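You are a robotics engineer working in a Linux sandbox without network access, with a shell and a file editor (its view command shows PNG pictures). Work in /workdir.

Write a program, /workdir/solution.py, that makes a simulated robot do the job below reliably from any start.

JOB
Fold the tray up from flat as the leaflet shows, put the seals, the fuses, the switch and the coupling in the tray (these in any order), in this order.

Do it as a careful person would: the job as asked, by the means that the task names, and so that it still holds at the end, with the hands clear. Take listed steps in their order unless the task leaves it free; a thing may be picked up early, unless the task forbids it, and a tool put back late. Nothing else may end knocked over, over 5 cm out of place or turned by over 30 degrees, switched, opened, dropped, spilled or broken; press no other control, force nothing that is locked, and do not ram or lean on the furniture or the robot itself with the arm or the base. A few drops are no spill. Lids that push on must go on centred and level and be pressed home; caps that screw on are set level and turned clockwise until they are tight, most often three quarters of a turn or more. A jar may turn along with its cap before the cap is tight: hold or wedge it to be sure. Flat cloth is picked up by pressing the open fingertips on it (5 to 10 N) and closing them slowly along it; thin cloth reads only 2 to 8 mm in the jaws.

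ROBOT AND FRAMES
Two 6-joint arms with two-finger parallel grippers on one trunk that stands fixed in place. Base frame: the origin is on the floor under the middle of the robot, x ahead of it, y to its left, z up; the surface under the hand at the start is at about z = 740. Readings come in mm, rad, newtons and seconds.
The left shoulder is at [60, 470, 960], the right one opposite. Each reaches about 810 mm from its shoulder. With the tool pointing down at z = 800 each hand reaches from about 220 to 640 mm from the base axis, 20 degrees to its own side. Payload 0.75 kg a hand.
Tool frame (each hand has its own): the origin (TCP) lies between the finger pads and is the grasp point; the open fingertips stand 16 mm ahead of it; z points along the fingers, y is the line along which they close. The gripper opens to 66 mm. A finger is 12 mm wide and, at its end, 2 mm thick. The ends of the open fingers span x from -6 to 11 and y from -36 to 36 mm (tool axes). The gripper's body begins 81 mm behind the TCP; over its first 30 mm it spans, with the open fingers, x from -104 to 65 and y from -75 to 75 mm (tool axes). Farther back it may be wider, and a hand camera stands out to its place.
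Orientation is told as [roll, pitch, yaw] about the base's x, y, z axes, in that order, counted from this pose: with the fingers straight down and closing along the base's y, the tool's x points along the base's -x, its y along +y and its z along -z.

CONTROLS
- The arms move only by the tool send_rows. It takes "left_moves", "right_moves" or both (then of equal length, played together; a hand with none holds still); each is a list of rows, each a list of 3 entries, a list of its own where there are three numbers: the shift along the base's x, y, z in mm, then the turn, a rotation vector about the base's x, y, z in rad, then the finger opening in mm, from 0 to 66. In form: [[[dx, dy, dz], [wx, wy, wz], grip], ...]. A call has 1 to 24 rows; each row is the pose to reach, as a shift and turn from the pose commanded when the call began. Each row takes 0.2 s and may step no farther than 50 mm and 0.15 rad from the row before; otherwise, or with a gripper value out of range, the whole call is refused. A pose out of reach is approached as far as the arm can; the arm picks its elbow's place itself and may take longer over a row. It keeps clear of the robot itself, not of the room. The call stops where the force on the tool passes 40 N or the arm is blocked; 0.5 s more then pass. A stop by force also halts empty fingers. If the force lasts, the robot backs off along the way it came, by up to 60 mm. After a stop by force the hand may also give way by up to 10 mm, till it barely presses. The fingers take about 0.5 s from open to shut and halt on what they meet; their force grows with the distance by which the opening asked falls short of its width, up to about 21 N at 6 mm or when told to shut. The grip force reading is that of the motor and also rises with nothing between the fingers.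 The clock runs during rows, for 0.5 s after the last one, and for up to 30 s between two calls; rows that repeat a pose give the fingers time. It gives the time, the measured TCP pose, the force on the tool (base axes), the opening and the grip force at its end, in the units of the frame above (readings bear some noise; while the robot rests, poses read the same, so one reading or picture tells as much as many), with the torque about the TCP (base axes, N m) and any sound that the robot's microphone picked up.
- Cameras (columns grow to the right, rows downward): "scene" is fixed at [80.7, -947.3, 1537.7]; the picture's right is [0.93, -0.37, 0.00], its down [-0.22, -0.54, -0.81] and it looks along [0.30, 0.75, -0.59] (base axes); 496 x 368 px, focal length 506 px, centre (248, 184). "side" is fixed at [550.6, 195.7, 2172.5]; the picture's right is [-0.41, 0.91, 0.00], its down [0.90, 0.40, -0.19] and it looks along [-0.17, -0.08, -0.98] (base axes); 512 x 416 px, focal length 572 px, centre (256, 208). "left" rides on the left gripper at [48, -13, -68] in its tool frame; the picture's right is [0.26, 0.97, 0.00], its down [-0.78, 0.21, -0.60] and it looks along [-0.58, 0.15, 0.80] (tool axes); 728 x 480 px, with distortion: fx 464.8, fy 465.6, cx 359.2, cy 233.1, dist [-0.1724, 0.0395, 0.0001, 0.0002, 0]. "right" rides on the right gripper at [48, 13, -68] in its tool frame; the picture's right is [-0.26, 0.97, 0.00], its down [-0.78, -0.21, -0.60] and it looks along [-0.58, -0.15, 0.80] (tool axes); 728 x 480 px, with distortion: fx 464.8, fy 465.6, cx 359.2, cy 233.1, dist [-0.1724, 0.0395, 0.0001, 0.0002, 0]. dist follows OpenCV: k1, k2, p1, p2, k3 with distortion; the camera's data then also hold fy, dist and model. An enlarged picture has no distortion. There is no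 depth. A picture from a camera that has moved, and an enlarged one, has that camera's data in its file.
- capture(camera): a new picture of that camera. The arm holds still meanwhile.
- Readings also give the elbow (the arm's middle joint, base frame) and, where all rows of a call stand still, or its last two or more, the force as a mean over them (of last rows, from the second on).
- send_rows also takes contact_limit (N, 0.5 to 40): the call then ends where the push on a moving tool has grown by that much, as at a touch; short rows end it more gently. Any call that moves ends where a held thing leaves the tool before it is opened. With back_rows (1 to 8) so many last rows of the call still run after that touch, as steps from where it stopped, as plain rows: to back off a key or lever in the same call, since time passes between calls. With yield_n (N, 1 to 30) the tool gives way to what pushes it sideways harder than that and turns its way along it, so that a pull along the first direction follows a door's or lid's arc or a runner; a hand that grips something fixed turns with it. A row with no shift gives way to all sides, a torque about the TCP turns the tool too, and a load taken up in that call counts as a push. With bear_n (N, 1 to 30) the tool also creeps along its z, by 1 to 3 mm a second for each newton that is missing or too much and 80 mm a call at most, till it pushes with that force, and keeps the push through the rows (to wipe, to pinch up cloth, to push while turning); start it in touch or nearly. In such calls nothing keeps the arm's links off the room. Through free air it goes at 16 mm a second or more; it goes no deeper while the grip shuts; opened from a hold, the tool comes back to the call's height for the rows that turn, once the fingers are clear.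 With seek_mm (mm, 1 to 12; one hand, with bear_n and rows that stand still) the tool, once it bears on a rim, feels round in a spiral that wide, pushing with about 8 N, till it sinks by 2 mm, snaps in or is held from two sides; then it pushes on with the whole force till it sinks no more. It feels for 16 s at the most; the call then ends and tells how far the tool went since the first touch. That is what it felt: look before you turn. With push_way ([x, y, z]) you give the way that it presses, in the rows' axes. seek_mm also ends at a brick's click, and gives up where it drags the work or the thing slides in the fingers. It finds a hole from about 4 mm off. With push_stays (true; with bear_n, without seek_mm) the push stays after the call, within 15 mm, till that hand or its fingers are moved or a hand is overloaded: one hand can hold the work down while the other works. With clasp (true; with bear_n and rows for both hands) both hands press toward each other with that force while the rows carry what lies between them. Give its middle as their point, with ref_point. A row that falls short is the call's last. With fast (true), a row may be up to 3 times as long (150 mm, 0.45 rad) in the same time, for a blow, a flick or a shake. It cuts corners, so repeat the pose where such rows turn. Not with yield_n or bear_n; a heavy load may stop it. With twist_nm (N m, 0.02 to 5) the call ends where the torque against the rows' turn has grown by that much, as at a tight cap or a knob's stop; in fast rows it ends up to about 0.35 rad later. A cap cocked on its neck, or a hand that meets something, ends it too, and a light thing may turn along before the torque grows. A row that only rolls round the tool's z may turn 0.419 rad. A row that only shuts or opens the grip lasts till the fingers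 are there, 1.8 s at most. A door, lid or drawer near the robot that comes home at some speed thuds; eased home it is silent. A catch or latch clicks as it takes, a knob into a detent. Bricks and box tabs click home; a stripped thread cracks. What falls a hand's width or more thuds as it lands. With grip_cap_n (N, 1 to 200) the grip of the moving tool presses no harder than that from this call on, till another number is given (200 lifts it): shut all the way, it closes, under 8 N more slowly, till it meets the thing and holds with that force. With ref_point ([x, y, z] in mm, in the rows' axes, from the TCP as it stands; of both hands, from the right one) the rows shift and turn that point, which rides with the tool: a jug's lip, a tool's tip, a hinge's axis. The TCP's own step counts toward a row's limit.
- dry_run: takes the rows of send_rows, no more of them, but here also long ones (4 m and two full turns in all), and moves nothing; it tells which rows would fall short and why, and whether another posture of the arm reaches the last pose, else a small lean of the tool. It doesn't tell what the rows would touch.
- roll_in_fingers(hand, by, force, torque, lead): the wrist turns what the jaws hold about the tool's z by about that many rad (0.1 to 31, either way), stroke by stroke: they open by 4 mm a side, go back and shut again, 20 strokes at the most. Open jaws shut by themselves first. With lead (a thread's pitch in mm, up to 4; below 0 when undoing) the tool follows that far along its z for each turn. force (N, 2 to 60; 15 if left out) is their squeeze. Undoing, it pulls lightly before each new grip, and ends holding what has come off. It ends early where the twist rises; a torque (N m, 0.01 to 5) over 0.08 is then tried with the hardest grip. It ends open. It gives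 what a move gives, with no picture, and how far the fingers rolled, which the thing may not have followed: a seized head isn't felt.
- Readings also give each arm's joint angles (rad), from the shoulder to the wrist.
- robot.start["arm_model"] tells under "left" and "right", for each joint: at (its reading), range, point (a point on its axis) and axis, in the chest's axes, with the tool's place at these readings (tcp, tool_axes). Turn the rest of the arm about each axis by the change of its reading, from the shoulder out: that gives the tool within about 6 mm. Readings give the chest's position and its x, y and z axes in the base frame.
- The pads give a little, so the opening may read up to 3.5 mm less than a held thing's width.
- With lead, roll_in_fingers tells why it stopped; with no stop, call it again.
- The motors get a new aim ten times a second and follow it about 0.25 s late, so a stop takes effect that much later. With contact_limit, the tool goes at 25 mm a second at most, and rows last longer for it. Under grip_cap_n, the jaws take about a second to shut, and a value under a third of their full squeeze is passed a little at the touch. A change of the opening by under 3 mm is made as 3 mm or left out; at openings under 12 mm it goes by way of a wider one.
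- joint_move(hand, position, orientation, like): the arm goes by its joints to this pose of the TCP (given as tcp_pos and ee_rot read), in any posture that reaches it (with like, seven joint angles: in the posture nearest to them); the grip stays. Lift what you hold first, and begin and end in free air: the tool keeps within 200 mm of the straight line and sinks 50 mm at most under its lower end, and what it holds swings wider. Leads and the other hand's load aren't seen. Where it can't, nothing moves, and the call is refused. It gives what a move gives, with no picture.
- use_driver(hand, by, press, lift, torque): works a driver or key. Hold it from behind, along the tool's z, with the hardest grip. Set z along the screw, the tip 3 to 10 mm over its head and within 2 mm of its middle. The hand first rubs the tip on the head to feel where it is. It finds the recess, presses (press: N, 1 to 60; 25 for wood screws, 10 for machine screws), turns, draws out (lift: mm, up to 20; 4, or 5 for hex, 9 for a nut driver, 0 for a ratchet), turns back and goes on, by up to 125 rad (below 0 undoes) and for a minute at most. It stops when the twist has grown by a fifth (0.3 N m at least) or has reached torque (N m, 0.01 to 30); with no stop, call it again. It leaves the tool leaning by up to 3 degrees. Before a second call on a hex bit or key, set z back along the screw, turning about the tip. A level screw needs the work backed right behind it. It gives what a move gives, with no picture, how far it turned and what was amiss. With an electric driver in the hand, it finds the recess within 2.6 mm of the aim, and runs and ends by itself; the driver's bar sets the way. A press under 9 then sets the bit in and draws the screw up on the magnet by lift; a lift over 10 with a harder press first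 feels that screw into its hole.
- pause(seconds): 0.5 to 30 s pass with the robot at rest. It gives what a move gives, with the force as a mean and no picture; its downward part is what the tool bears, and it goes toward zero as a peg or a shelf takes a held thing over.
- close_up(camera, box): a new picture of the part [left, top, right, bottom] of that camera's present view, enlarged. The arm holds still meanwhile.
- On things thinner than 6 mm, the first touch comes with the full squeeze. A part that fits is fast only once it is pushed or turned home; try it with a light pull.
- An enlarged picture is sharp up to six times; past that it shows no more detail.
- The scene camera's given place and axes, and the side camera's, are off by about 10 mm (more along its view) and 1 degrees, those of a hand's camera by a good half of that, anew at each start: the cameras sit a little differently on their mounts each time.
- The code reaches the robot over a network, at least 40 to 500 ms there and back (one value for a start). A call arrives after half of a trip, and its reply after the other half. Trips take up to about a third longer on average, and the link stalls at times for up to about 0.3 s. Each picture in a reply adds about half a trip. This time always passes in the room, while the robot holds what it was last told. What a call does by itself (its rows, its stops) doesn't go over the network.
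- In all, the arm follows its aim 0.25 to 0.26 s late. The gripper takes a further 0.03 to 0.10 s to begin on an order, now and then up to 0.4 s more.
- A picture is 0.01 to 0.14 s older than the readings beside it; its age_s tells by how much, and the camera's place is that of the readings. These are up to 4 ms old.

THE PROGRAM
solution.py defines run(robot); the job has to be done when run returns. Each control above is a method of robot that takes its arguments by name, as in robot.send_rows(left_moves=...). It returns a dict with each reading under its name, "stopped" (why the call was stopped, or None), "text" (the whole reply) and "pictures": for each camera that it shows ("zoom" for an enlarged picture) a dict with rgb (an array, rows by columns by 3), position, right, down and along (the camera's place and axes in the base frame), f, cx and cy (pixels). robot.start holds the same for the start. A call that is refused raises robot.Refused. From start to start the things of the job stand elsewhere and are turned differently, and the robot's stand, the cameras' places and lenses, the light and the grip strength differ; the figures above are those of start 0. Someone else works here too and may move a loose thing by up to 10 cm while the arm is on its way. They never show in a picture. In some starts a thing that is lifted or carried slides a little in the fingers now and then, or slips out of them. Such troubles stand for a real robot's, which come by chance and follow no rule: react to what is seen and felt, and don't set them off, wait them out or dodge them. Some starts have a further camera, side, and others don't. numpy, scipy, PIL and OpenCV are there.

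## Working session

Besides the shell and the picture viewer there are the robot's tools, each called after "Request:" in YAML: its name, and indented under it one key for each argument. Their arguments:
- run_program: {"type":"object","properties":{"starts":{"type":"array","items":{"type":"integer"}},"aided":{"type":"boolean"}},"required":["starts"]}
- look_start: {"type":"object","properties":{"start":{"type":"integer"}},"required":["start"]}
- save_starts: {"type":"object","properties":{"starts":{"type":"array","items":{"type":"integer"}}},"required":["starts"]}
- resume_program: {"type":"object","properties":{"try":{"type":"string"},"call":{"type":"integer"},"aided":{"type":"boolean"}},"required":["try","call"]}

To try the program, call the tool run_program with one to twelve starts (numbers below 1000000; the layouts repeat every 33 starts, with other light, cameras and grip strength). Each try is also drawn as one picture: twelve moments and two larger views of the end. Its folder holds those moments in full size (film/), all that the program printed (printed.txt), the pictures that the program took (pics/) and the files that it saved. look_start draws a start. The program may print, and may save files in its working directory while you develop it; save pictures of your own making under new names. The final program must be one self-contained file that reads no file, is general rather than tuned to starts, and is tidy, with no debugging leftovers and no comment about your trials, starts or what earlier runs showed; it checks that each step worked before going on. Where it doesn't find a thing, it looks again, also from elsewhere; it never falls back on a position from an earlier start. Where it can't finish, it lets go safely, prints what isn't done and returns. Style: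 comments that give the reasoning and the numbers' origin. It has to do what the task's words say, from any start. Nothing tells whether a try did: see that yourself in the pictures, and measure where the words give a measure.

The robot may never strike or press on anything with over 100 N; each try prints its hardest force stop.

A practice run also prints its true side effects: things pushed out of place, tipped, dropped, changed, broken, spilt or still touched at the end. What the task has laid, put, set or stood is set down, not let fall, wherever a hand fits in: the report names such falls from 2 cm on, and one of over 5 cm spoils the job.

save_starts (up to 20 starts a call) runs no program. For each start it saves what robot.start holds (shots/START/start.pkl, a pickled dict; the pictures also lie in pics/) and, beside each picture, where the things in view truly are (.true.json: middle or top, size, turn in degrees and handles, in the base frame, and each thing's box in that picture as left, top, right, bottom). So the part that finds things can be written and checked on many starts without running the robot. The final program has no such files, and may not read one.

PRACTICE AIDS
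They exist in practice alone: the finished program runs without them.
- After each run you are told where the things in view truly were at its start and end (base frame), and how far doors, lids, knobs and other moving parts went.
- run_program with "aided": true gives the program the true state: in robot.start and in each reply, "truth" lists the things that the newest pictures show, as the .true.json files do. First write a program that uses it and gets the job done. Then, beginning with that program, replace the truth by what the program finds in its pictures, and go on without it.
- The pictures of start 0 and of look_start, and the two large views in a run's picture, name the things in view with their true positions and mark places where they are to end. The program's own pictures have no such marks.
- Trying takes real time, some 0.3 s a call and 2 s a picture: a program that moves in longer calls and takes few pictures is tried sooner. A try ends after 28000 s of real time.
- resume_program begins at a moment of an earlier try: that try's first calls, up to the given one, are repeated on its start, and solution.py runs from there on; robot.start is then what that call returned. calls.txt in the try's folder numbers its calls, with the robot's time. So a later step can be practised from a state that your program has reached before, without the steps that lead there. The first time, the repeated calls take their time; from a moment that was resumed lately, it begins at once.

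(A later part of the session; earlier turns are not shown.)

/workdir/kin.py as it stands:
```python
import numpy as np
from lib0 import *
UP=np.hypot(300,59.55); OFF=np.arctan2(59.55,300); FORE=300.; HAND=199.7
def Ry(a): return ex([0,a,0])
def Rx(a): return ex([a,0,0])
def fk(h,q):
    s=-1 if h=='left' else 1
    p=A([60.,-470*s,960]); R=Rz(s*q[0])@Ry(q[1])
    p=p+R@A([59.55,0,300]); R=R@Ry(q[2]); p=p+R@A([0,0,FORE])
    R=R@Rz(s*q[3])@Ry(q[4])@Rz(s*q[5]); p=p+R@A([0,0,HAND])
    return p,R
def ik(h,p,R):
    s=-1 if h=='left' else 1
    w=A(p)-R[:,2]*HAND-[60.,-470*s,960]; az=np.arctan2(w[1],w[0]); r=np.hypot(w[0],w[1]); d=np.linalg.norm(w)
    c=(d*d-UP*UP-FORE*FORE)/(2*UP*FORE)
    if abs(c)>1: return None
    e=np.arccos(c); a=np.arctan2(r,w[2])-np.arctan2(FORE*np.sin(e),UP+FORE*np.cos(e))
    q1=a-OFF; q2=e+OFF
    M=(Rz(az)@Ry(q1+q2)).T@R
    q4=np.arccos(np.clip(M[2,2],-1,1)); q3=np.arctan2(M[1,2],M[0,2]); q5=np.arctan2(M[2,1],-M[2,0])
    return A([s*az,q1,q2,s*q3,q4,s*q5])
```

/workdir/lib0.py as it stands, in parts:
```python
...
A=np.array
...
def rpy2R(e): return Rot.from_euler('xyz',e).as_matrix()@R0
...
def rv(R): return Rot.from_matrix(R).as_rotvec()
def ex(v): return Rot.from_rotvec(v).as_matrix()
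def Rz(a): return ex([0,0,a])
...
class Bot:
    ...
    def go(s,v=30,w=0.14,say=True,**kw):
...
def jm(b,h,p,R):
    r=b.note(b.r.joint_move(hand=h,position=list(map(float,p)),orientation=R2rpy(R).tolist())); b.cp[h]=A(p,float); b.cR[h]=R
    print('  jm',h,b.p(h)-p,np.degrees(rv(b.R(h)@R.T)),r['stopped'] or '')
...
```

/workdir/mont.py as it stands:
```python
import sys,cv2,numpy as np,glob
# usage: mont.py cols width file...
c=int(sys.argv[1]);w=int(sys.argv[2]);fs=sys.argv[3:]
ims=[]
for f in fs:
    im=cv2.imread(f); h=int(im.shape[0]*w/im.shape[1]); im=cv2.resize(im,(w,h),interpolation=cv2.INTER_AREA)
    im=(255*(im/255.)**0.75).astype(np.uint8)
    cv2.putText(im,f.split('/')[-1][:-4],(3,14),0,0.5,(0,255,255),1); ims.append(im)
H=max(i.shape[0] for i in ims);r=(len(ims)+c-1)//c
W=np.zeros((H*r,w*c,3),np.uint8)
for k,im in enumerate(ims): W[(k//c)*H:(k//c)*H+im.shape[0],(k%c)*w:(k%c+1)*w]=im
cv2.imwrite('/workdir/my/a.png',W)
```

View /workdir/my/blank.png

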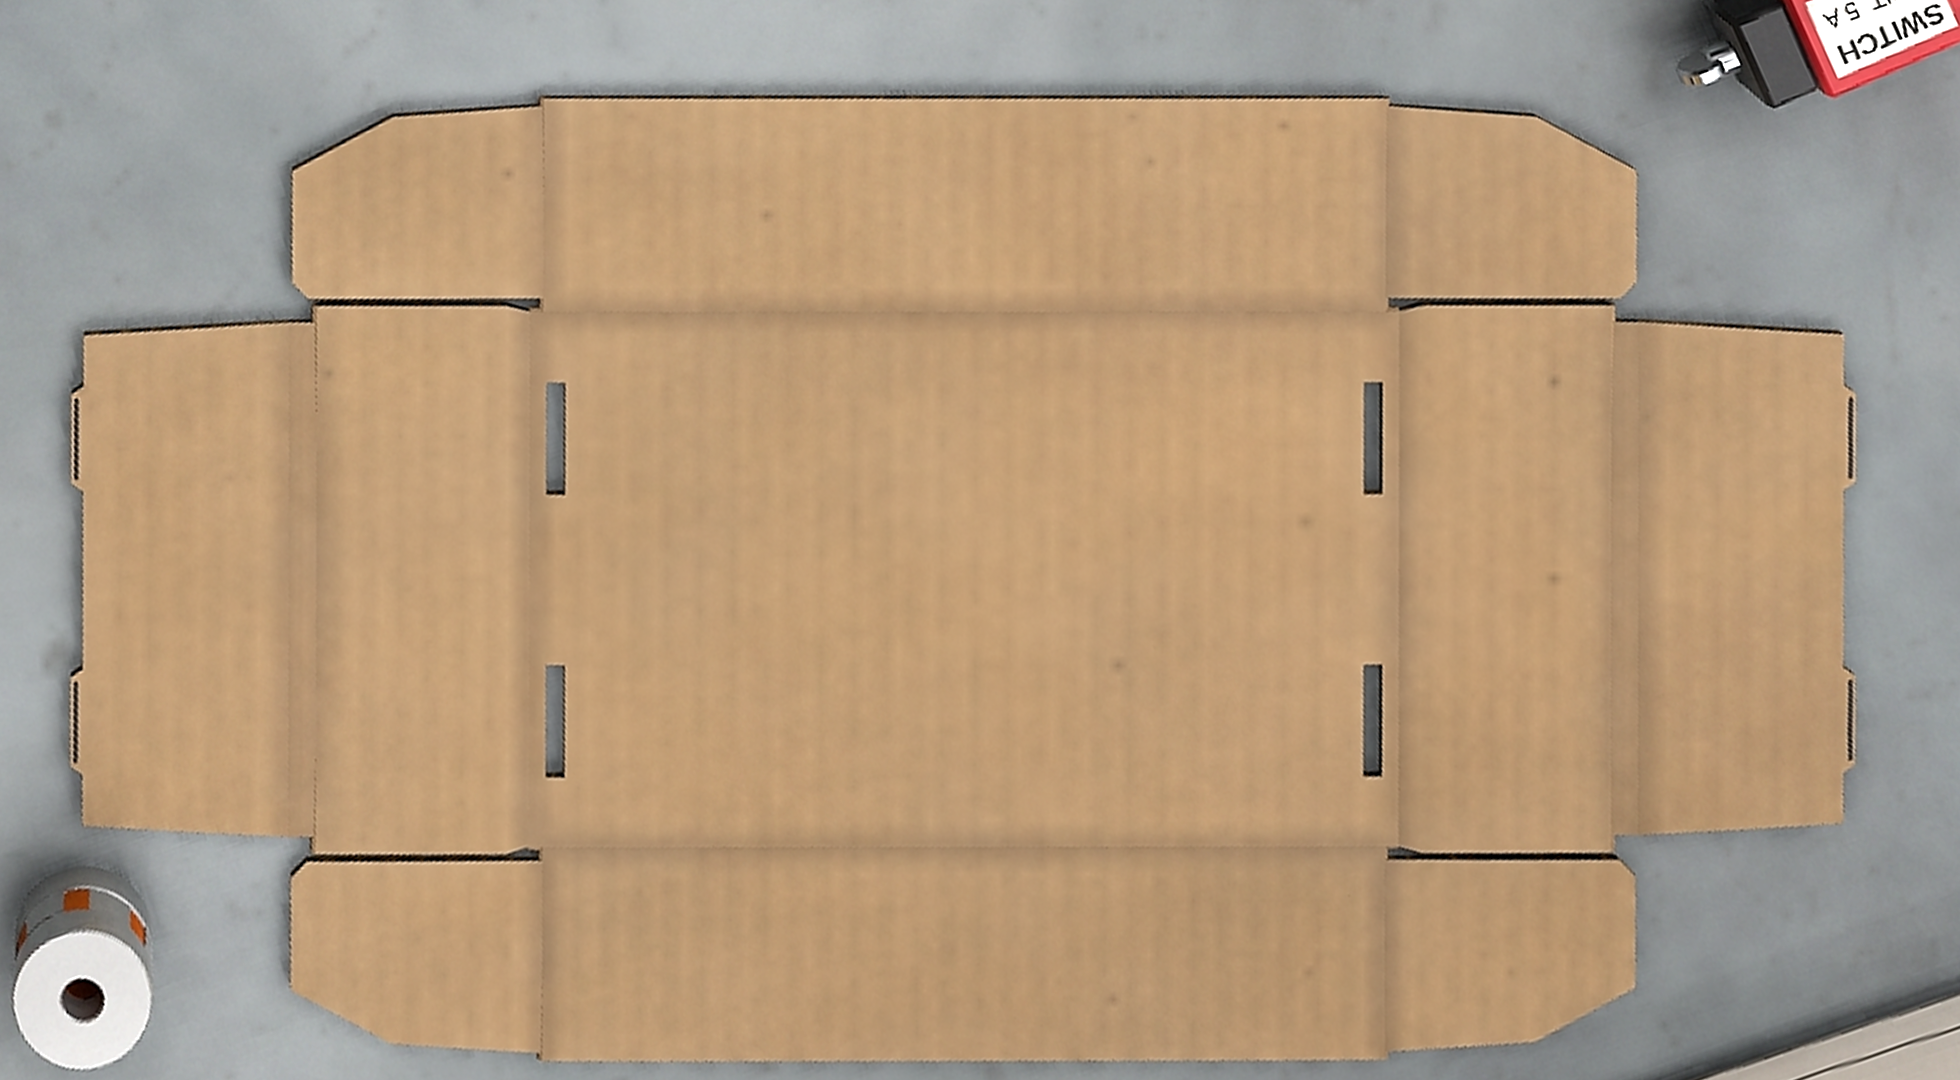

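```bash
cd /workdir; cat > vis.py <<'E'
from kin import *
from scipy.optimize import least_squares
from scipy.ndimage import map_coordinates
Q=[(119.3,0),(119.3,105.5),(117.3,105.5),(114.8,142.3),(101.6,167.4),(73.5,167.4),(69.8,163.5),(68,162),(64,162),(61,219),(48,219),(46,222),(24,222),(22,219),(0,219)]
def edges():
    out=[]
    for sx in(1,-1):
        for sy in(1,-1):
            segs=[(Q[i],Q[i+1]) for i in(0,2,3,4,8,9,13)]
            sl=[(21.1,99.7),(21.1,104.4),(48.7,104.4),(48.7,99.7)]
            segs+=[(sl[i],sl[(i+1)%4]) for i in range(4)]
            segs+=[((69.8,160),(69.8,108)),((68,116),(68,160))]
            for k,(a,b) in enumerate(segs):
                a=A(a,float);b=A(b,float);L=np.linalg.norm(b-a);t=(b-a)/L;n=A([t[1],-t[0]])
                m=max(1,int(L/3))
                for i in range(m): out.append(np.r_[(a+t*L*(i+.5)/m)*[sx,sy],3,n*[sx,sy],0,k>=7])
    return A(out)
ED=edges()
def project(p,Pc):
    x=Pc[...,0]/Pc[...,2];y=Pc[...,1]/Pc[...,2]
    if 'dist' in p:
        k=p['dist'];r=np.minimum(x*x+y*y,1.6);f=1+k[0]*r+k[1]*r*r+k[4]*r**3
        x,y=x*f+2*k[2]*x*y+k[3]*(r+2*x*x),y*f+k[2]*(r+2*y*y)+2*k[3]*x*y
    return np.stack([p['cx']+p['f']*x,p['cy']+p.get('fy',p['f'])*y],-1)
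def camR(p):
    return Rot.from_matrix(np.column_stack([p['right'],p['down'],p['along']])).as_matrix()
def cardness(rgb):
    f=rgb.astype('f4'); return f[...,0]-f[...,2]
def fitflat(p,C,Rc,draw=None,ranges=(40,25,12,6,3,2)):
    """C,Rc camera pose in tray frame"""
    c=cv2.GaussianBlur(cardness(p['rgb']),(0,0),0.7); H,W=c.shape; lum=p['rgb'].astype('f4').max(-1)
    lev=np.percentile(c,97)
    dark=cv2.dilate(cv2.morphologyEx(((lum<0.42*np.percentile(lum,80))&(c<0.3*lev)).astype('u1'),cv2.MORPH_OPEN,np.ones((15,15))),np.ones((11,11)))
    C0,R0_=C.copy(),Rc.copy()
    for rg in ranges:
        E=ED if rg<10 else ED[ED[:,6]==0]
        Pc=(E[:,:3]-C)@Rc; uv=project(p,Pc); 
        tn=project(p,(E[:,:3]+np.cross([0,0,1],E[:,3:6])*.5-C)@Rc)-uv; n=np.stack([tn[:,1],-tn[:,0]],1); n/=np.linalg.norm(n,axis=1)[:,None]
        n*=np.sign(((project(p,(E[:,:3]+E[:,3:6]*.5-C)@Rc)-uv)*n).sum(1))[:,None]
        ok=(Pc[:,2]>20)&(uv[:,0]>4)&(uv[:,0]<W-4)&(uv[:,1]>4)&(uv[:,1]<H-4)
        E,uv,n=E[ok],uv[ok],n[ok]
        s=np.arange(-rg-1,rg+1.01,.5); S=uv[:,None]+s[None,:,None]*n[:,None]
        pr=map_coordinates(c,[S[...,1]-.5,S[...,0]-.5],order=1,mode='nearest'); g=pr[:,:-4]-pr[:,4:]; s=s[2:-2]
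        i=np.clip(g.argmax(1),1,len(s)-2); r=np.arange(len(i)); a,b,cc=g[r,i-1],g[r,i],g[r,i+1]
        d=s[i]+.5*np.clip((a-cc)/np.minimum(a-2*b+cc,-1e-6)/2,-1,1); m=uv+d[:,None]*n
        ok=(b>0.18*lev)&(dark[np.clip(m[:,1].astype(int),0,H-1),np.clip(m[:,0].astype(int),0,W-1)]==0)
        E,m,n=E[ok],m[ok],n[ok]
        if len(E)<15: return None
        def f(x):
            Rr=ex(x[3:])@Rc
            return np.r_[((project(p,(E[:,:3]-C-x[:3])@Rr)-m)*n).sum(1),(C+x[:3]-C0)/20*max(1,rg/4),rv(Rr@R0_.T)/0.08*max(1,rg/4)]
        o=least_squares(f,np.zeros(6),loss='cauchy',f_scale=max(.4,rg/6),x_scale=[1,1,1,.005,.005,.005]); C=C+o.x[:3]; Rc=ex(o.x[3:])@Rc
    res=o.fun[:-6]; cov=np.linalg.inv(o.jac.T@o.jac)*.25
    if draw:
        im=p['rgb'][...,::-1].copy()
        for u in project(p,(ED[:,:3]-C)@Rc):
            if abs(u).max()<3000: cv2.circle(im,tuple(u.astype(int).tolist()),1,(0,0,255),-1)
        cv2.imwrite(draw,im)
    return C,Rc,len(res),np.median(abs(res)),np.sqrt(np.diag(cov))
E
cat > a2.py <<'E'
from vis import *
d=pickle.load(open('runs/006_start26/cal.pkl','rb')); log=d['log']
T=d['truth']; c=A(T['tray']['centre']); c[2]=740; dd=A(T['tray left inner wall']['centre'])-T['tray right inner wall']['centre']; a=np.arctan2(-dd[0],dd[1]); RT=Rz(a)
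out=[]
for i,l in enumerate(log):
    p=l['pic']
    if p is None: continue
    h=l['h']; C=RT.T@(p['position']-c); Rc=RT.T@camR(p)
    o=fitflat(p,C,Rc,f'my/f{i:03d}.png')
    if o is None: print(i,'fail');continue
    C2,R2=c+RT@o[0],RT@o[1]; dR=R2@camR(p).T
    pm=A(l['r'][h+'_tcp_pos']);Rm=rpy2R(l['r'][h+'_ee_rot'])
    tip=pm+Rm[:,2]*16; tip2=C2+dR@(tip-p['position'])
    print(i,h[0],o[2],'%.2f'%o[3],'sd',o[4][:3],'dcam(tool)',Rm.T@(C2-p['position']),'drot(tool)',np.degrees(Rm.T@rv(dR)),'dtip',tip2-tip,np.degrees(ik(h,pm,Rm)).round())
    out.append(dict(h=h,pm=pm,Rm=Rm,C=C2,Rc=R2,C0=p['position'],Rc0=camR(p),sd=o[4],res=o[3]))
pickle.dump(out,open('my/fits.pkl','wb'))
E
python3 a2.py; python3 mont.py 7 270 my/f???.png
```

```text
0 l 338 0.13 sd [0.1 0.1 0.2] dcam(tool) [ 6.7 -1.6 -3. ] drot(tool) [0.6 3.5 3.5] dtip [-10.3   5.4  -4.1] [ 14.  19. 114.  49.  47. -79.]
5 l 473 0.14 sd [0.2 0.1 0.2] dcam(tool) [ 4.8  2.3 -4.5] drot(tool) [0.8 3.7 3. ] dtip [-0.7  9.7 -2. ] [ 21.  14. 105.  23.  59. -84.]
10 l 188 0.13 sd [0.4 0.5 0.3] dcam(tool) [ 2.6  2.2 -3.2] drot(tool) [-1.4 -1.7  4.1] dtip [-1.1  0.7  5. ] [ 61.   5. 120. -31.  41.  52.]
15 l 498 0.17 sd [0.2 0.1 0.2] dcam(tool) [ 4.2  4.3 -6.6] drot(tool) [-1.1  3.3  3.2] dtip [3.  8.9 3.6] [ 34.  10. 106.   3.  57. -56.]
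20 l 176 0.16 sd [0.4 0.4 0.2] dcam(tool) [ 5.7  0.9 -2.8] drot(tool) [-2.2  0.3  4.3] dtip [-4.9  3.   1.5] [ 39.  15. 112.   2.  36.  11.]
25 l 317 0.14 sd [0.1 0.1 0.2] dcam(tool) [ 4.4  0.9 -3. ] drot(tool) [-0.1  1.   4.9] dtip [-5.1  3.4 -0.6] [ 38.   8. 131.   9.  15. -34.]
30 l 268 0.16 sd [0.1 0.1 0.1] dcam(tool) [ 6.2 -0.9 -3.2] drot(tool) [-0.3  2.6  4.2] dtip [-8.   5.8 -2. ] [ 26.  24. 109.  35.  36. -58.]
35 l 375 0.19 sd [0.2 0.1 0.1] dcam(tool) [ 3.4  3.1 -6.1] drot(tool) [-2.2  2.4  3.3] dtip [1.9 7.  4.7] [ 42.  25.  97.  -3.  54. -34.]
40 l 325 0.15 sd [0.2 0.2 0.2] dcam(tool) [ 4.3  2.3 -4.7] drot(tool) [-3.2  1.5  3.1] dtip [0.1 7.3 4.1] [ 43.  24.  96.   2.  59. -11.]
45 l 199 0.12 sd [0.1 0.2 0.2] dcam(tool) [ 2.8  3.1 -6.7] drot(tool) [-3.7  0.1  2.9] dtip [2.3 2.5 9.4] [ 55.  33.  91. -24.  62.   4.]
50 l 333 0.15 sd [0.4 0.2 0.1] dcam(tool) [ 3.8  1.5 -5.4] drot(tool) [-3.   2.9  1.7] dtip [1.7 9.  3.3] [ 37.  34.  73.   8.  81. -30.]
55 l 439 0.19 sd [0.1 0.1 0.1] dcam(tool) [ 5.2  1.4 -4.9] drot(tool) [0.9 3.9 2.8] dtip [-1.3 10.5 -1.9] [ 23.  30.  96.  27.  59. -86.]
60 l 187 0.16 sd [0.5 0.4 0.3] dcam(tool) [ 2.3  0.9 -3. ] drot(tool) [-0.4 -2.3  4.2] dtip [-1.9 -2.2  5. ] [ 66.   3. 128. -45.  39.  76.]
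65 l 347 0.14 sd [0.4 0.2 0.1] dcam(tool) [ 1.5 -2.1 -4.5] drot(tool) [-3.   2.8 -0.9] dtip [1.4 6.5 3.1] [ 33.  55.  31.  13. 115. -27.]
70 r 287 0.17 sd [0.2 0.2 0.2] dcam(tool) [ 5.4  1.7 -5.9] drot(tool) [ 1.8  0.2 -0.6] dtip [-2.7 -4.2  6.6] [ 54.  34.  79. -13.  70.  -9.]
75 r 262 0.20 sd [0.2 0.1 0.1] dcam(tool) [ 5.1  2.1 -5.5] drot(tool) [ 1.9  0.6 -0.5] dtip [-1.8 -4.8  6.2] [ 48.  38.  74.  -5.  74. -21.]
80 r 234 0.17 sd [0.1 0.2 0.3] dcam(tool) [ 7.1  4.3 -3.7] drot(tool) [ 1.5  0.  -1.1] dtip [-7.7 -0.8  3.5] [ 45.  20. 107.   5.  45.  16.]
85 r 166 0.10 sd [0.8 0.5 0.5] dcam(tool) [ 8.1  4.6 -4.3] drot(tool) [ 1.7 -0.5  0.5] dtip [-7.3  0.6  5.8] [ 50.  60.  21.  -7. 114.  28.]
90 r 237 0.13 sd [0.2 0.2 0.2] dcam(tool) [ 6.9  4.  -4.4] drot(tool) [ 2.  -0.3 -0.2] dtip [-5.4 -1.2  6.2] [52. 43. 65. -2. 86. 19.]
95 r 417 0.14 sd [0.3 0.1 0.1] dcam(tool) [ 6.3  3.4 -3. ] drot(tool) [ 2.   0.9 -0.4] dtip [-4.8 -5.8  3.1] [ 30.  28.  82.  20.  80. -24.]
100 r 208 0.17 sd [0.2 0.2 0.2] dcam(tool) [ 4.7  1.7 -6.7] drot(tool) [ 2.   0.5 -0.3] dtip [-1.5 -3.3  7.9] [ 58.  39.  74. -19.  75. -15.]
105 r 339 0.14 sd [0.2 0.1 0.1] dcam(tool) [ 6.1  3.5 -3.7] drot(tool) [ 1.9  0.5 -0.7] dtip [-5.1 -4.3  4. ] [ 40.  29.  89.  11.  64. -11.]
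110 r 374 0.13 sd [0.2 0.1 0.3] dcam(tool) [ 7.5  3.3 -2.1] drot(tool) [ 1.   1.2 -1.3] dtip [-8.6 -3.7 -2.3] [ 18.   3. 129.  53.  42. -64.]
115 r 277 0.14 sd [0.3 0.3 0.4] dcam(tool) [ 8.   3.9 -5.6] drot(tool) [ 1.5 -0.4  0.6] dtip [-7.2 -0.5  6.8] [ 62.  63.  17. -12. 117.  27.]
120 r 425 0.12 sd [0.2 0.1 0.3] dcam(tool) [ 5.4  2.7 -3. ] drot(tool) [1.1 1.8 0. ] dtip [-0.5 -8.2 -1.3] [ 18.  45.  52.  26.  95. -77.]
125 r 367 0.13 sd [0.3 0.1 0.2] dcam(tool) [ 6.7  3.1 -2.8] drot(tool) [ 1.6  1.2 -0.9] dtip [-6.7 -5.4  0.6] [ 19.  14. 106.  29.  61. -41.]
130 r 303 0.16 sd [0.1 0.1 0.1] dcam(tool) [ 6.6  3.6 -3. ] drot(tool) [ 1.3  0.8 -1.2] dtip [-6.8 -4.9  1.2] [ 36.  26. 106.  32.  41. -38.]
135 r 436 0.14 sd [0.2 0.1 0.2] dcam(tool) [ 4.4  1.5 -3.6] drot(tool) [ 0.9  1.  -1.2] dtip [-2.1 -6.1  0.4] [ 28.  -2. 127.  22.  36. -72.]
```

View /workdir/my/a.png

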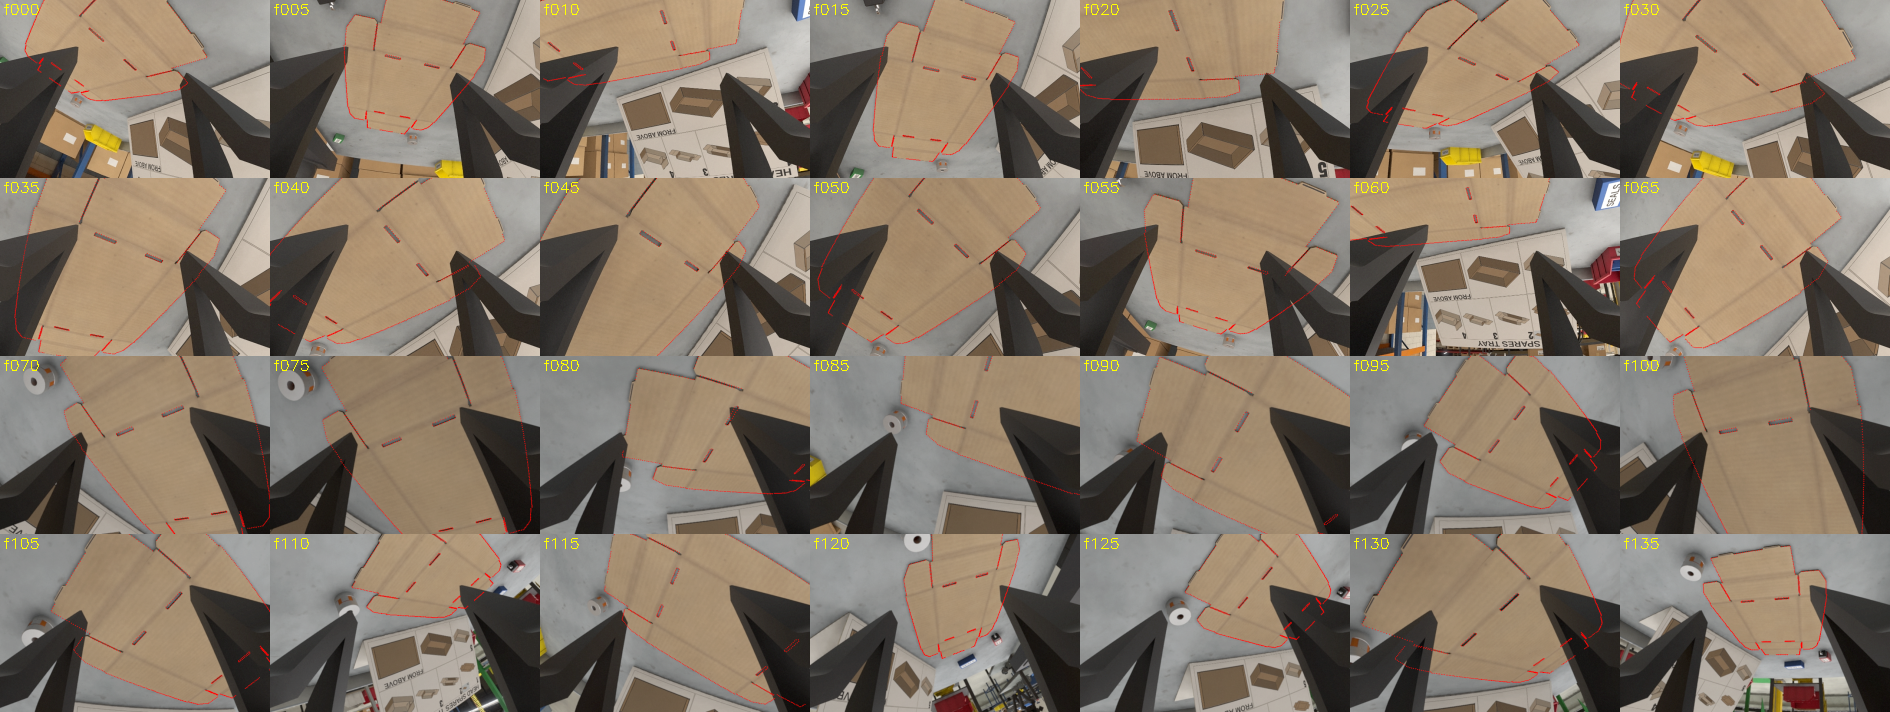

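```bash
cd /workdir; cat > a3.py <<'E'
from vis import *
np.set_printoptions(precision=2,suppress=True,linewidth=200)
F=pickle.load(open('my/fits.pkl','rb'))
def grav(h,q):
    # moment arms (m) of a point mass along the chain, per joint
    def U(q):
        s=-1 if h=='left' else 1
        p,R=fk(h,q); w=p-R[:,2]*HAND; e=UP*np.cos(q[1]+OFF)
        return (0.8*e*.6+0.8*(e+(w[2]-960))/2+0.9*(w[2]+R[2,2]*90))*9.81e-3
    return A([(U(q+1e-4*np.eye(6)[j])-U(q))/1e-4 for j in range(6)])
for h in('left','right'):
  D=[f for f in F if f['h']==h]
  for f in D: f['q']=ik(h,f['pm'],f['Rm']); f['g']=grav(h,f['q'])
  for name,use in [('off+cam',list(range(12))),('+flex',list(range(15))),('+tray',list(range(15))+[15,16,17]),('+len',list(range(21))),('tool only',[6,7,8,9,10,11,15,16,17])]:
    def res(y):
        x=np.zeros(30);x[use]=y;out=[]
        for f in D:
            q=f['q']+x[:6]*.01; q[[1,2,4]]+=x[12:15]*.01*f['g'][[1,2,4]]
            p,R=fk(h,q); c=f['Rm'].T@(f['C0']-f['pm']); Rc=f['Rm'].T@f['Rc0']
            C=p+R@(c+x[6:9]); RR=R@ex(x[9:12]*.01)@Rc
            C=C+[x[15],x[16],x[18]]+np.cross([x[19]*.001,x[20]*.001,x[17]*.01],C-[430,26,740]); RR=ex([x[19]*.001,x[20]*.001,x[17]*.01])@RR
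            out.append(np.r_[C-f['C'],rv(RR@f['Rc'].T)*200])
        return np.r_[np.ravel(out),y*.03]
    o=least_squares(res,np.zeros(len(use))); r=o.fun[:-len(use)].reshape(-1,6)
    print(h,name,'rms',r.std(0),'\n    ',o.x)
    if name=='+flex': print(r)
E
python3 a3.py
```

```text
left off+cam rms [0.49 0.67 0.76 0.15 0.35 0.37] 
     [ 2.07  0.47 -0.53 -7.07  1.13  2.82  4.44  2.47 -4.51  0.22  0.31  2.57]
left +flex rms [0.49 0.68 0.49 0.15 0.39 0.32] 
     [ 2.05  1.26  0.11 -7.09  1.04  4.16  4.24  3.19 -4.89  0.22  0.26  3.92  0.1   0.17  0.78]
[[ 0.25  1.07 -0.96  0.08  0.57 -0.46]
 [-0.59  0.12  0.02  0.01 -0.2  -0.15]
 [-0.5  -0.56  0.44 -0.   -0.18  0.43]
 [-0.53 -0.28 -0.61 -0.14 -0.39 -0.09]
 [ 0.57  1.18  0.13 -0.44  0.29  0.06]
 [-0.33 -0.62  0.85 -0.09  0.62  0.13]
 [ 0.64  0.29 -0.2   0.02  0.58 -0.15]
 [-0.09 -0.49 -0.1  -0.12 -0.47 -0.19]
 [ 0.36  0.22 -0.39 -0.22 -0.03 -0.  ]
 [ 0.39 -0.8   0.04 -0.3   0.1   0.19]
 [-0.24  0.38 -0.16 -0.09 -0.34 -0.03]
 [-0.96 -0.57 -0.55 -0.18  0.01 -0.49]
 [-0.57 -0.26  0.78  0.15  0.12  0.54]
 [-0.51  1.32  0.26 -0.03 -0.66 -0.61]]
left +tray rms [0.32 0.29 0.37 0.21 0.32 0.27] 
     [ 1.99 -0.19  0.65 -7.01  0.87 -2.34  5.1  -1.42 -4.94  0.08  0.17 -2.72 -0.02  0.06  0.48  2.74 -2.59 -0.27]
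left +len rms [0.29 0.22 0.33 0.18 0.26 0.23] 
     [ 1.88 -0.45  0.82 -6.83  0.89  0.22  5.69  0.17 -4.41  0.25 -0.06 -0.09 -0.02  0.13  0.45  1.99 -1.87 -0.35 -1.76  5.66  0.73]
left tool only rms [3.04 1.6  1.71 3.49 5.45 4.69] 
     [ 5.94 -3.29 -4.7  -2.99  2.97  2.25 -2.97 -2.58 -3.52]
right off+cam rms [0.44 0.37 0.53 0.25 0.31 0.17] 
     [  1.01  -0.21  -0.35  -2.32  -0.04  11.52   8.11  -4.11  -2.9    1.15   0.85 -10.76]
right +flex rms [0.42 0.34 0.53 0.23 0.35 0.17] 
     [  0.98  -0.02   0.02  -2.29   0.03  11.81   8.19  -4.18  -2.9    1.19   0.82 -11.09   0.02   0.13  -0.14]
[[-0.62  0.36 -0.67 -0.37 -0.72 -0.19]
 [-0.73  0.03 -0.33 -0.2  -0.41 -0.2 ]
 [ 0.73 -0.67 -0.34  0.45  0.26  0.12]
 [-0.01 -0.22  0.41  0.21 -0.    0.16]
 [-0.13 -0.32 -0.15  0.32  0.12  0.09]
 [ 0.   -0.12  0.37  0.13  0.02  0.23]
 [-0.4  -0.6  -0.68  0.31 -0.37  0.12]
 [ 0.09 -0.26 -0.02  0.06  0.16  0.12]
 [ 0.55 -0.31  0.74  0.19  0.54 -0.11]
 [-0.51 -0.17 -0.68 -0.01 -0.48  0.17]
 [ 0.2   0.51  1.12 -0.   -0.22  0.48]
 [ 0.39 -0.1   0.34  0.17  0.29 -0.1 ]
 [ 0.3   0.1  -0.01 -0.3   0.31  0.05]
 [ 0.08 -0.72 -0.2   0.06 -0.13 -0.01]]
right +tray rms [0.22 0.29 0.26 0.28 0.19 0.16] 
     [ 0.82 -0.12 -0.59 -2.39  0.14  1.93  7.92  0.37 -3.15  1.09  0.77 -1.6  -0.   -0.05 -0.38 -0.13  1.7  -0.29]
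right +len rms [0.17 0.27 0.22 0.18 0.16 0.15] 
     [ 1.01 -0.52 -0.44 -2.54  0.24  0.32  7.68  1.49 -2.8   1.22  0.55  0.04  0.    0.04 -0.35 -0.72  0.16 -0.49 -2.96 -3.1   6.78]
right tool only rms [0.92 0.6  0.66 1.54 1.57 1.82] 
     [ 7.94  0.97 -4.39  2.79  0.93 -0.25 -2.45  3.68  0.72]
```

```bash
cd /workdir
cat > a4.py <<'E'
from kin import *
import sys
d=pickle.load(open('runs/006_start26/cal.pkl','rb')); log=d['log']
def arms(h,q):
    s1=np.sin(q[1]+OFF); s2=np.sin(q[1]+q[2]); p,R=fk(h,q); s=-1 if h=='left' else 1
    return A([1,s1,s2,R[:,2]@[np.cos(q[0]),s*np.sin(q[0]),0]])
rows=[];prev=None
for l in log:
    h=l['h']; qc=ik(h,l['cp'],l['cR']); qm=ik(h,A(l['r'][h+'_tcp_pos']),rpy2R(l['r'][h+'_ee_rot']))
    if prev is not None and prev[0]==h and l['tag']!='pause': rows.append((h,l['tag'],qm-prev[1],qc-qm,arms(h,qm),qm))
    prev=h,qm
np.set_printoptions(precision=1,suppress=True,linewidth=200)
for j in range(6):
  for sg in(1,-1):
    for h in('left','right'):
      for tag in('big','small'):
        S=[r for r in rows if r[0]==h and r[1]==tag and r[2][j]*sg>(0.012 if tag=='small' else .04)]
        y=A([r[3][j] for r in S])*1000
        print(j,sg,h[0],tag,len(S),'%.1f+-%.1f'%(y.mean(),y.std()) if len(S) else '',end=' | ')
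    if j in(1,2,4):
        S=[r for r in rows if r[2][j]*sg>0.012]; y=A([r[3][j] for r in S])*1000; X=A([r[4] for r in S])[:,{1:[0,1,2,3],2:[0,2,3],4:[0,3]}[j]]
        c=np.linalg.lstsq(X,y,rcond=None)[0]; print(c,'%.1f'%(y-X@c).std(),end='')
    print()
E
python3 a4.py 2>/dev/null
```

```text
(no output)
```

```bash
cd /workdir; sed -i 's/    if prev is not None and prev/    if qc is None: prev=None; continue\n    if prev is not None and prev/' a4.py; python3 a4.py 2>&1 | tail -20
```

```text
0 1 l big 6 5.5+-2.3 | 0 1 l small 5 2.9+-3.5 | 0 1 r big 2 19.9+-15.8 | 0 1 r small 9 19.2+-25.4 | 
0 -1 l big 5 -3.5+-1.6 | 0 -1 l small 7 -4.2+-1.4 | 0 -1 r big 6 4.7+-22.1 | 0 -1 r small 6 -4.0+-1.2 | 
1 1 l big 5 1.2+-2.2 | 1 1 l small 5 -1.4+-1.8 | 1 1 r big 4 7.1+-14.2 | 1 1 r small 7 4.1+-10.6 | [ 78.6 -22.8 -70.8 -39.9] 8.7
1 -1 l big 5 -21.0+-16.4 | 1 -1 l small 4 -37.1+-7.9 | 1 -1 r big 7 -34.0+-15.5 | 1 -1 r small 12 -35.9+-14.8 | [-113.3  -18.   102.9   58.1] 13.0
2 1 l big 6 -6.0+-9.0 | 2 1 l small 11 2.2+-3.6 | 2 1 r big 8 -23.7+-38.0 | 2 1 r small 13 -26.0+-32.9 | [ -2.  -13.2 -18.4] 28.9
2 -1 l big 7 -19.8+-8.2 | 2 -1 l small 9 -14.6+-2.8 | 2 -1 r big 3 -17.1+-4.1 | 2 -1 r small 15 -31.0+-31.3 | [-96.8  83.8  20.1] 22.1
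3 1 l big 6 3.2+-6.6 | 3 1 l small 16 5.2+-7.0 | 3 1 r big 7 -5.0+-25.0 | 3 1 r small 8 -17.8+-36.5 | 
3 -1 l big 5 -9.2+-3.9 | 3 -1 l small 10 -1.2+-7.5 | 3 -1 r big 3 -49.5+-61.5 | 3 -1 r small 15 -56.0+-64.6 | 
4 1 l big 6 10.1+-5.0 | 4 1 l small 8 6.2+-4.4 | 4 1 r big 2 9.7+-2.3 | 4 1 r small 17 14.5+-19.8 | [11.4 12.2] 14.6
4 -1 l big 5 -0.2+-10.8 | 4 -1 l small 13 -6.9+-3.4 | 4 -1 r big 9 9.0+-22.0 | 4 -1 r small 14 5.0+-19.7 | [1.4 0.9] 17.2
5 1 l big 6 8.6+-4.0 | 5 1 l small 8 5.0+-13.2 | 5 1 r big 5 39.4+-47.2 | 5 1 r small 13 51.6+-68.7 | 
5 -1 l big 7 -2.2+-6.1 | 5 -1 l small 18 -4.5+-7.9 | 5 -1 r big 5 25.6+-58.8 | 5 -1 r small 15 12.8+-31.4 | 
```

```bash
cd /workdir; cat > e.py <<'E'
def run(robot):
    b=Bot(robot); log=[]
    D=rpy2R([0,0,0])
    import io,contextlib
    rng=np.random.default_rng(2)
    with contextlib.redirect_stdout(io.StringIO()):
        jm(b,'left',[300,400,950],D); jm(b,'right',[300,-400,950],D)
        def rec(tag):
            for h in('left','right'): log.append(dict(h=h,cp=b.cp[h].copy(),cR=b.cR[h].copy(),r={k:v for k,v in b.last.items() if k not in('pictures','text','truth','arm_model')},tag=tag))
        def goq(qs,v): b.go(v=v,w=v/250,**{h:[(*fk(h,q),66) for q in qs] for h in('left','right')})
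        q=ik('left',b.cp['left'],b.cR['left'])
        for i in range(14):
            while True:
                az=rng.uniform(0.1,0.9); r=rng.uniform(300,640); til=rng.uniform(-0.1,0.9)
                p=A([60+r*np.cos(az),470-r*np.sin(az),rng.uniform(850,900)]); R=Rz(-az)@ex([rng.uniform(-.4,.4),-til,0])@D@Rz(rng.uniform(-1,1))
                q2=ik('left',p,R)
                if q2 is not None and q2[2]>0.8 and q2[4]>0.35 and p[0]<480 and p[0]>290 and p[1]>170: break
            s=rng.choice([-1,1],6)*A([.03,.05,.04,.04,.04,.04])
            goq([q+(q2-s-q)*k/4 for k in range(1,5)],35); rec('far'); q=q2
            goq([q,q+s],[20,5][i%2]); rec('a'); goq([q,q-s],[20,5][i%2]); rec('b'); q=q-s
    pickle.dump(log,open('fr.pkl','wb'))
E
(cat lib0.py; tail -n +3 kin.py; cat e.py) > solution.py
```

```text
(no output)
```

Request:
run_program:
  starts: [7,13]

```text
start 7: the program ran to its end; ended at 117 s after 44 calls; force stops 0; side effects: none; picture: runs/007_start7/film.png
truly, at the start (base frame, mm): tray middle [509.0, 64.0, 741.0], turned -97.0 degrees; seals middle [320.0, 360.0, 751.0], turned 140.0 degrees; tray inside top [513.0, 64.0, 743.0], turned -97.0 degrees; fuses middle [399.0, -297.0, 750.0], turned -136.0 degrees; switch middle [491.0, 448.0, 752.0], turned -87.0 degrees; coupling middle [621.0, -264.0, 755.0], turned -29.0 degrees; tray right front ear middle [401.0, -57.0, 741.0], turned to 0.0 degrees (shut 90.0, open 0.0); tray right wall top middle [489.0, -99.0, 741.0], turned to 0.0 degrees (shut 90.0, open 0.0); tray right inner wall middle [485.0, -128.0, 741.0], turned to 0.0 degrees (shut 90.0, open 0.0); tray right outer wall middle [492.0, -69.0, 741.0], turned to 0.0 degrees (shut 90.0, open 0.0);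 tray left front ear middle [435.0, 209.0, 741.0], turned to 0.0 degrees (shut 90.0, open 0.0); tray front wall middle [417.0, 76.0, 741.0], turned to 0.0 degrees (shut 90.0, open 0.0); tray left outer wall middle [527.0, 198.0, 741.0], turned to 0.0 degrees (shut 90.0, open 0.0); tray left wall top middle [530.0, 228.0, 741.0], turned to 0.0 degrees (shut 90.0, open 0.0); tray left inner wall middle [534.0, 257.0, 741.0], turned to 0.0 degrees (shut 90.0, open 0.0); tray right back ear middle [584.0, -81.0, 741.0], turned to 0.0 degrees (shut 90.0, open 0.0)
truly, at the end (base frame, mm): tray middle [509.0, 64.0, 741.0], turned -97.0 degrees; seals middle [320.0, 360.0, 751.0], turned 140.0 degrees; tray inside top [513.0, 64.0, 743.0], turned -97.0 degrees; fuses middle [399.0, -297.0, 750.0], turned -136.0 degrees; switch middle [491.0, 448.0, 752.0], turned -87.0 degrees; coupling middle [621.0, -264.0, 755.0], turned -29.0 degrees; tray left front ear middle [435.0, 209.0, 741.0], turned to 0.0 degrees (shut 90.0, open 0.0); tray left inner wall middle [534.0, 257.0, 741.0], turned to 0.0 degrees (shut 90.0, open 0.0); tray left wall top middle [530.0, 228.0, 741.0], turned to 0.0 degrees (shut 90.0, open 0.0); tray left outer wall middle [527.0, 198.0, 741.0], turned to 0.0 degrees (shut 90.0, open 0.0); tray right inner wall middle [485.0, -128.0, 741.0], turned to 0.0 degrees (shut 90.0, open 0.0); tray right wall top middle [489.0, -99.0, 741.0], turned to 0.0 degrees (shut 90.0, open 0.0); tray right front ear middle [401.0, -57.0, 741.0], turned to 0.0 degrees (shut 90.0, open 0.0); tray front wall middle [417.0, 76.0, 741.0], turned to 0.0 degrees (shut 90.0, open 0.0); tray right outer wall middle [492.0, -69.0, 741.0], turned to 0.0 degrees (shut 90.0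, open 0.0); tray left back ear middle [618.0, 186.0, 741.0], turned to 0.0 degrees (shut 90.0, open 0.0)
truly, parts that move: tray right front ear turns from 90 (shut) to 0 (open) degrees: 0 at the start, 0 to 0 on the way, 0 at the end; tray right wall top turns from 90 (shut) to 0 (open) degrees: 0 at the start, 0 to 0 on the way, 0 at the end; tray right inner wall turns from 90 (shut) to 0 (open) degrees: 0 at the start, 0 to 0 on the way, 0 at the end; tray right outer wall turns from 90 (shut) to 0 (open) degrees: 0 at the start, 0 to 0 on the way, 0 at the end; tray left front ear turns from 90 (shut) to 0 (open) degrees: 0 at the start, 0 to 0 on the way, 0 at the end; tray front wall turns from 90 (shut) to 0 (open) degrees: 0 at the start, 0 to 0 on the way, 0 at the end; tray left outer wall turns from 90 (shut) to 0 (open) degrees: 0 at the start, 0 to 0 on the way, 0 at the end; tray left wall top turns from 90 (shut) to 0 (open) degrees: 0 at the start, 0 to 0 on the way, 0 at the end

start 13: the program ran to its end; ended at 118 s after 44 calls; force stops 0; side effects: none; picture: runs/007_start13/film.png
truly, at the start (base frame, mm): tray middle [477.0, 62.0, 741.0], turned -84.0 degrees; seals middle [382.0, 340.0, 751.0], turned 1.0 degrees; tray inside top [481.0, 63.0, 743.0], turned -84.0 degrees; fuses middle [617.0, -148.0, 750.0], turned -155.0 degrees; switch middle [642.0, 274.0, 752.0], turned -83.0 degrees; coupling middle [470.0, -267.0, 755.0], turned -61.0 degrees; tray left front ear middle [370.0, 186.0, 741.0], turned to 0.0 degrees (shut 90.0, open 0.0); tray left outer wall middle [462.0, 196.0, 741.0], turned to 0.0 degrees (shut 90.0, open 0.0); tray left wall top middle [458.0, 226.0, 741.0], turned to 0.0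 degrees (shut 90.0, open 0.0); tray left inner wall middle [455.0, 255.0, 741.0], turned to 0.0 degrees (shut 90.0, open 0.0); tray front wall middle [384.0, 52.0, 741.0], turned to 0.0 degrees (shut 90.0, open 0.0); tray left back ear middle [553.0, 206.0, 741.0], turned to 0.0 degrees (shut 90.0, open 0.0); tray right front ear middle [400.0, -82.0, 741.0], turned to 0.0 degrees (shut 90.0, open 0.0); tray back wall middle [569.0, 73.0, 741.0], turned to 0.0 degrees (shut 90.0, open 0.0); tray right wall top middle [495.0, -102.0, 741.0], turned to 0.0 degrees (shut 90.0, open 0.0); tray right inner wall middle [498.0, -131.0, 741.0], turned to 0.0 degrees (shut 90.0, open 0.0)
truly, at the end (base frame, mm): tray middle [477.0, 62.0, 741.0], turned -84.0 degrees; seals middle [382.0, 340.0, 751.0], turned 1.0 degrees; tray inside top [481.0, 63.0, 743.0], turned -84.0 degrees; fuses middle [617.0, -148.0, 750.0], turned -155.0 degrees; switch middle [642.0, 274.0, 752.0], turned -83.0 degrees; coupling middle [470.0, -267.0, 755.0], turned -61.0 degrees; tray left inner wall middle [455.0, 255.0, 741.0], turned to 0.0 degrees (shut 90.0, open 0.0); tray left wall top middle [458.0, 226.0, 741.0], turned to 0.0 degrees (shut 90.0, open 0.0); tray left front ear middle [370.0, 186.0, 741.0], turned to 0.0 degrees (shut 90.0, open 0.0); tray left outer wall middle [462.0, 196.0, 741.0], turned to 0.0 degrees (shut 90.0, open 0.0); tray left back ear middle [553.0, 206.0, 741.0], turned to 0.0 degrees (shut 90.0, open 0.0); tray right inner wall middle [498.0, -131.0, 741.0], turned to 0.0 degrees (shut 90.0, open 0.0); tray right front ear middle [400.0, -82.0, 741.0], turned to 0.0 degrees (shut 90.0, open 0.0); tray right wall top middle [495.0, -102.0, 741.0], turned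 to 0.0 degrees (shut 90.0, open 0.0); tray front wall middle [384.0, 52.0, 741.0], turned to 0.0 degrees (shut 90.0, open 0.0); tray right outer wall middle [492.0, -72.0, 741.0], turned to 0.0 degrees (shut 90.0, open 0.0)
truly, parts that move: tray left front ear turns from 90 (shut) to 0 (open) degrees: 0 at the start, 0 to 0 on the way, 0 at the end; tray left outer wall turns from 90 (shut) to 0 (open) degrees: 0 at the start, 0 to 0 on the way, 0 at the end; tray left wall top turns from 90 (shut) to 0 (open) degrees: 0 at the start, 0 to 0 on the way, 0 at the end; tray left inner wall turns from 90 (shut) to 0 (open) degrees: 0 at the start, 0 to 0 on the way, 0 at the end; tray front wall turns from 90 (shut) to 0 (open) degrees: 0 at the start, 0 to 0 on the way, 0 at the end; tray left back ear turns from 90 (shut) to 0 (open) degrees: 0 at the start, 0 to 0 on the way, 0 at the end; tray right front ear turns from 90 (shut) to 0 (open) degrees: 0 at the start, 0 to 0 on the way, 0 at the end; tray back wall turns from 90 (shut) to 0 (open) degrees: 0 at the start, 0 to 0 on the way, 0 at the end
```

```bash
cd /workdir; cat > a4.py <<'E'
from kin import *
import sys,glob
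np.set_printoptions(precision=1,suppress=True,linewidth=200)
def arms(h,q):
    s1=np.sin(q[1]+OFF); s2=np.sin(q[1]+q[2]); p,R=fk(h,q); s=-1 if h=='left' else 1
    ax=Rz(s*q[0])@Ry(q[1]+q[2]); 
    return A([1,s1,s2,R[:,2]@[np.cos(q[0]),s*np.sin(q[0]),0],-np.cross(ax[:,2],R[:,2])[2]*s,-np.cross((ax@Rz(s*q[3]))[:,1],R[:,2])[2]])
for f in sorted(glob.glob('runs/*/fr.pkl')):
  log=pickle.load(open(f,'rb'))
  for h in('left','right'):
    L=[l for l in log if l['h']==h]; Qc=A([ik(h,l['cp'],l['cR']) for l in L]); Qm=A([ik(h,A(l['r'][h+'_tcp_pos']),rpy2R(l['r'][h+'_ee_rot'])) for l in L])
    I=[i for i,l in enumerate(L) if l['tag']!='far']; sg=np.sign(Qc[I]-Qc[A(I)-1]); e=(Qc-Qm)[I]*1000; G=A([arms(h,q) for q in Qm[I]])
    print(f,h)
    for j,cols in enumerate([[0],[0,1,2,3],[0,2,3],[0,4],[0,5],[0]]):
        s='  j%d'%j
        for d in(1,-1):
            m=sg[:,j]==d; X=G[m][:,cols]; c=np.linalg.lstsq(X,e[m,j],rcond=None)[0]; s+=' | %+d mean %.1f %s rms %.1f'%(d,e[m,j].mean(),c,(e[m,j]-X@c).std())
        print(s)
E
python3 a4.py
```

```text
runs/007_start13/fr.pkl left
  j0 | +1 mean 3.4 [3.4] rms 1.7 | -1 mean -3.7 [-3.7] rms 0.8
  j1 | +1 mean -1.2 [ 12.3  -5.7 -14.9  -6.5] rms 2.0 | -1 mean -32.5 [-19.8 -28.   -6.1   3.2] rms 1.8
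  j2 | +1 mean 3.2 [ 4.6 -1.5 -2.2] rms 2.3 | -1 mean -12.9 [-29.6  20.2   8.7] rms 2.0
  j3 | +1 mean 3.7 [  3.7 -21.5] rms 4.5 | -1 mean -2.2 [-2.2 -0.7] rms 6.5
  j4 | +1 mean 3.9 [ 3.5 -2. ] rms 3.0 | -1 mean -3.9 [-5.  -6.9] rms 2.8
  j5 | +1 mean 3.6 [3.6] rms 3.1 | -1 mean -5.9 [-5.9] rms 8.9
runs/007_start13/fr.pkl right
  j0 | +1 mean 3.0 [3.] rms 1.7 | -1 mean -3.4 [-3.4] rms 1.3
  j1 | +1 mean -0.3 [ 12.7 -11.1 -11.5  -5.6] rms 2.2 | -1 mean -32.3 [ -7.6 -31.7 -18.5  -4.5] rms 1.6
  j2 | +1 mean 1.9 [ 2.9 -1.1 -1.4] rms 2.7 | -1 mean -13.3 [-25.9  15.7   4.2] rms 3.0
  j3 | +1 mean 2.8 [  2.8 -10.2] rms 3.6 | -1 mean -2.7 [ -2.  -15.9] rms 3.2
  j4 | +1 mean 4.8 [ 4.6 -0.6] rms 3.3 | -1 mean -4.4 [-5.  -3.5] rms 4.8
  j5 | +1 mean 3.0 [3.] rms 4.6 | -1 mean -4.0 [-4.] rms 4.4
runs/007_start7/fr.pkl left
  j0 | +1 mean 2.2 [2.2] rms 1.9 | -1 mean -2.9 [-2.9] rms 3.9
  j1 | +1 mean -1.0 [ 11.5  -7.8 -11.5 -11. ] rms 2.3 | -1 mean -31.9 [-13.8 -24.2 -14.2   1.1] rms 1.5
  j2 | +1 mean 1.0 [-7.8 10.4 10.3] rms 3.5 | -1 mean -12.0 [-13.6   0.8   5.3] rms 2.3
  j3 | +1 mean 4.2 [ 4.2 -8.7] rms 3.6 | -1 mean -4.5 [ -3.9 -14.8] rms 3.8
  j4 | +1 mean 5.9 [ 3.9 -9.7] rms 3.5 | -1 mean -3.3 [-3.6 -2. ] rms 3.7
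  j5 | +1 mean 2.3 [2.3] rms 5.1 | -1 mean -1.9 [-1.9] rms 3.8
runs/007_start7/fr.pkl right
  j0 | +1 mean 3.5 [3.5] rms 2.4 | -1 mean -2.9 [-2.9] rms 2.3
  j1 | +1 mean 0.4 [ 24.3 -10.8 -26.4  -8.5] rms 2.1 | -1 mean -35.0 [-24.4 -23.5  -5.2   3.8] rms 2.0
  j2 | +1 mean 2.4 [-8.2 13.2  8.7] rms 2.8 | -1 mean -11.6 [-11.5  -0.5   1.6] rms 2.6
  j3 | +1 mean 3.4 [  3.4 -18.9] rms 5.6 | -1 mean -3.7 [ -2.7 -22.6] rms 7.0
  j4 | +1 mean 4.2 [ 2.5 -8.1] rms 2.9 | -1 mean -2.5 [ -4.5 -12.6] rms 2.9
  j5 | +1 mean 2.3 [2.3] rms 7.4 | -1 mean -1.7 [-1.7] rms 8.1
```

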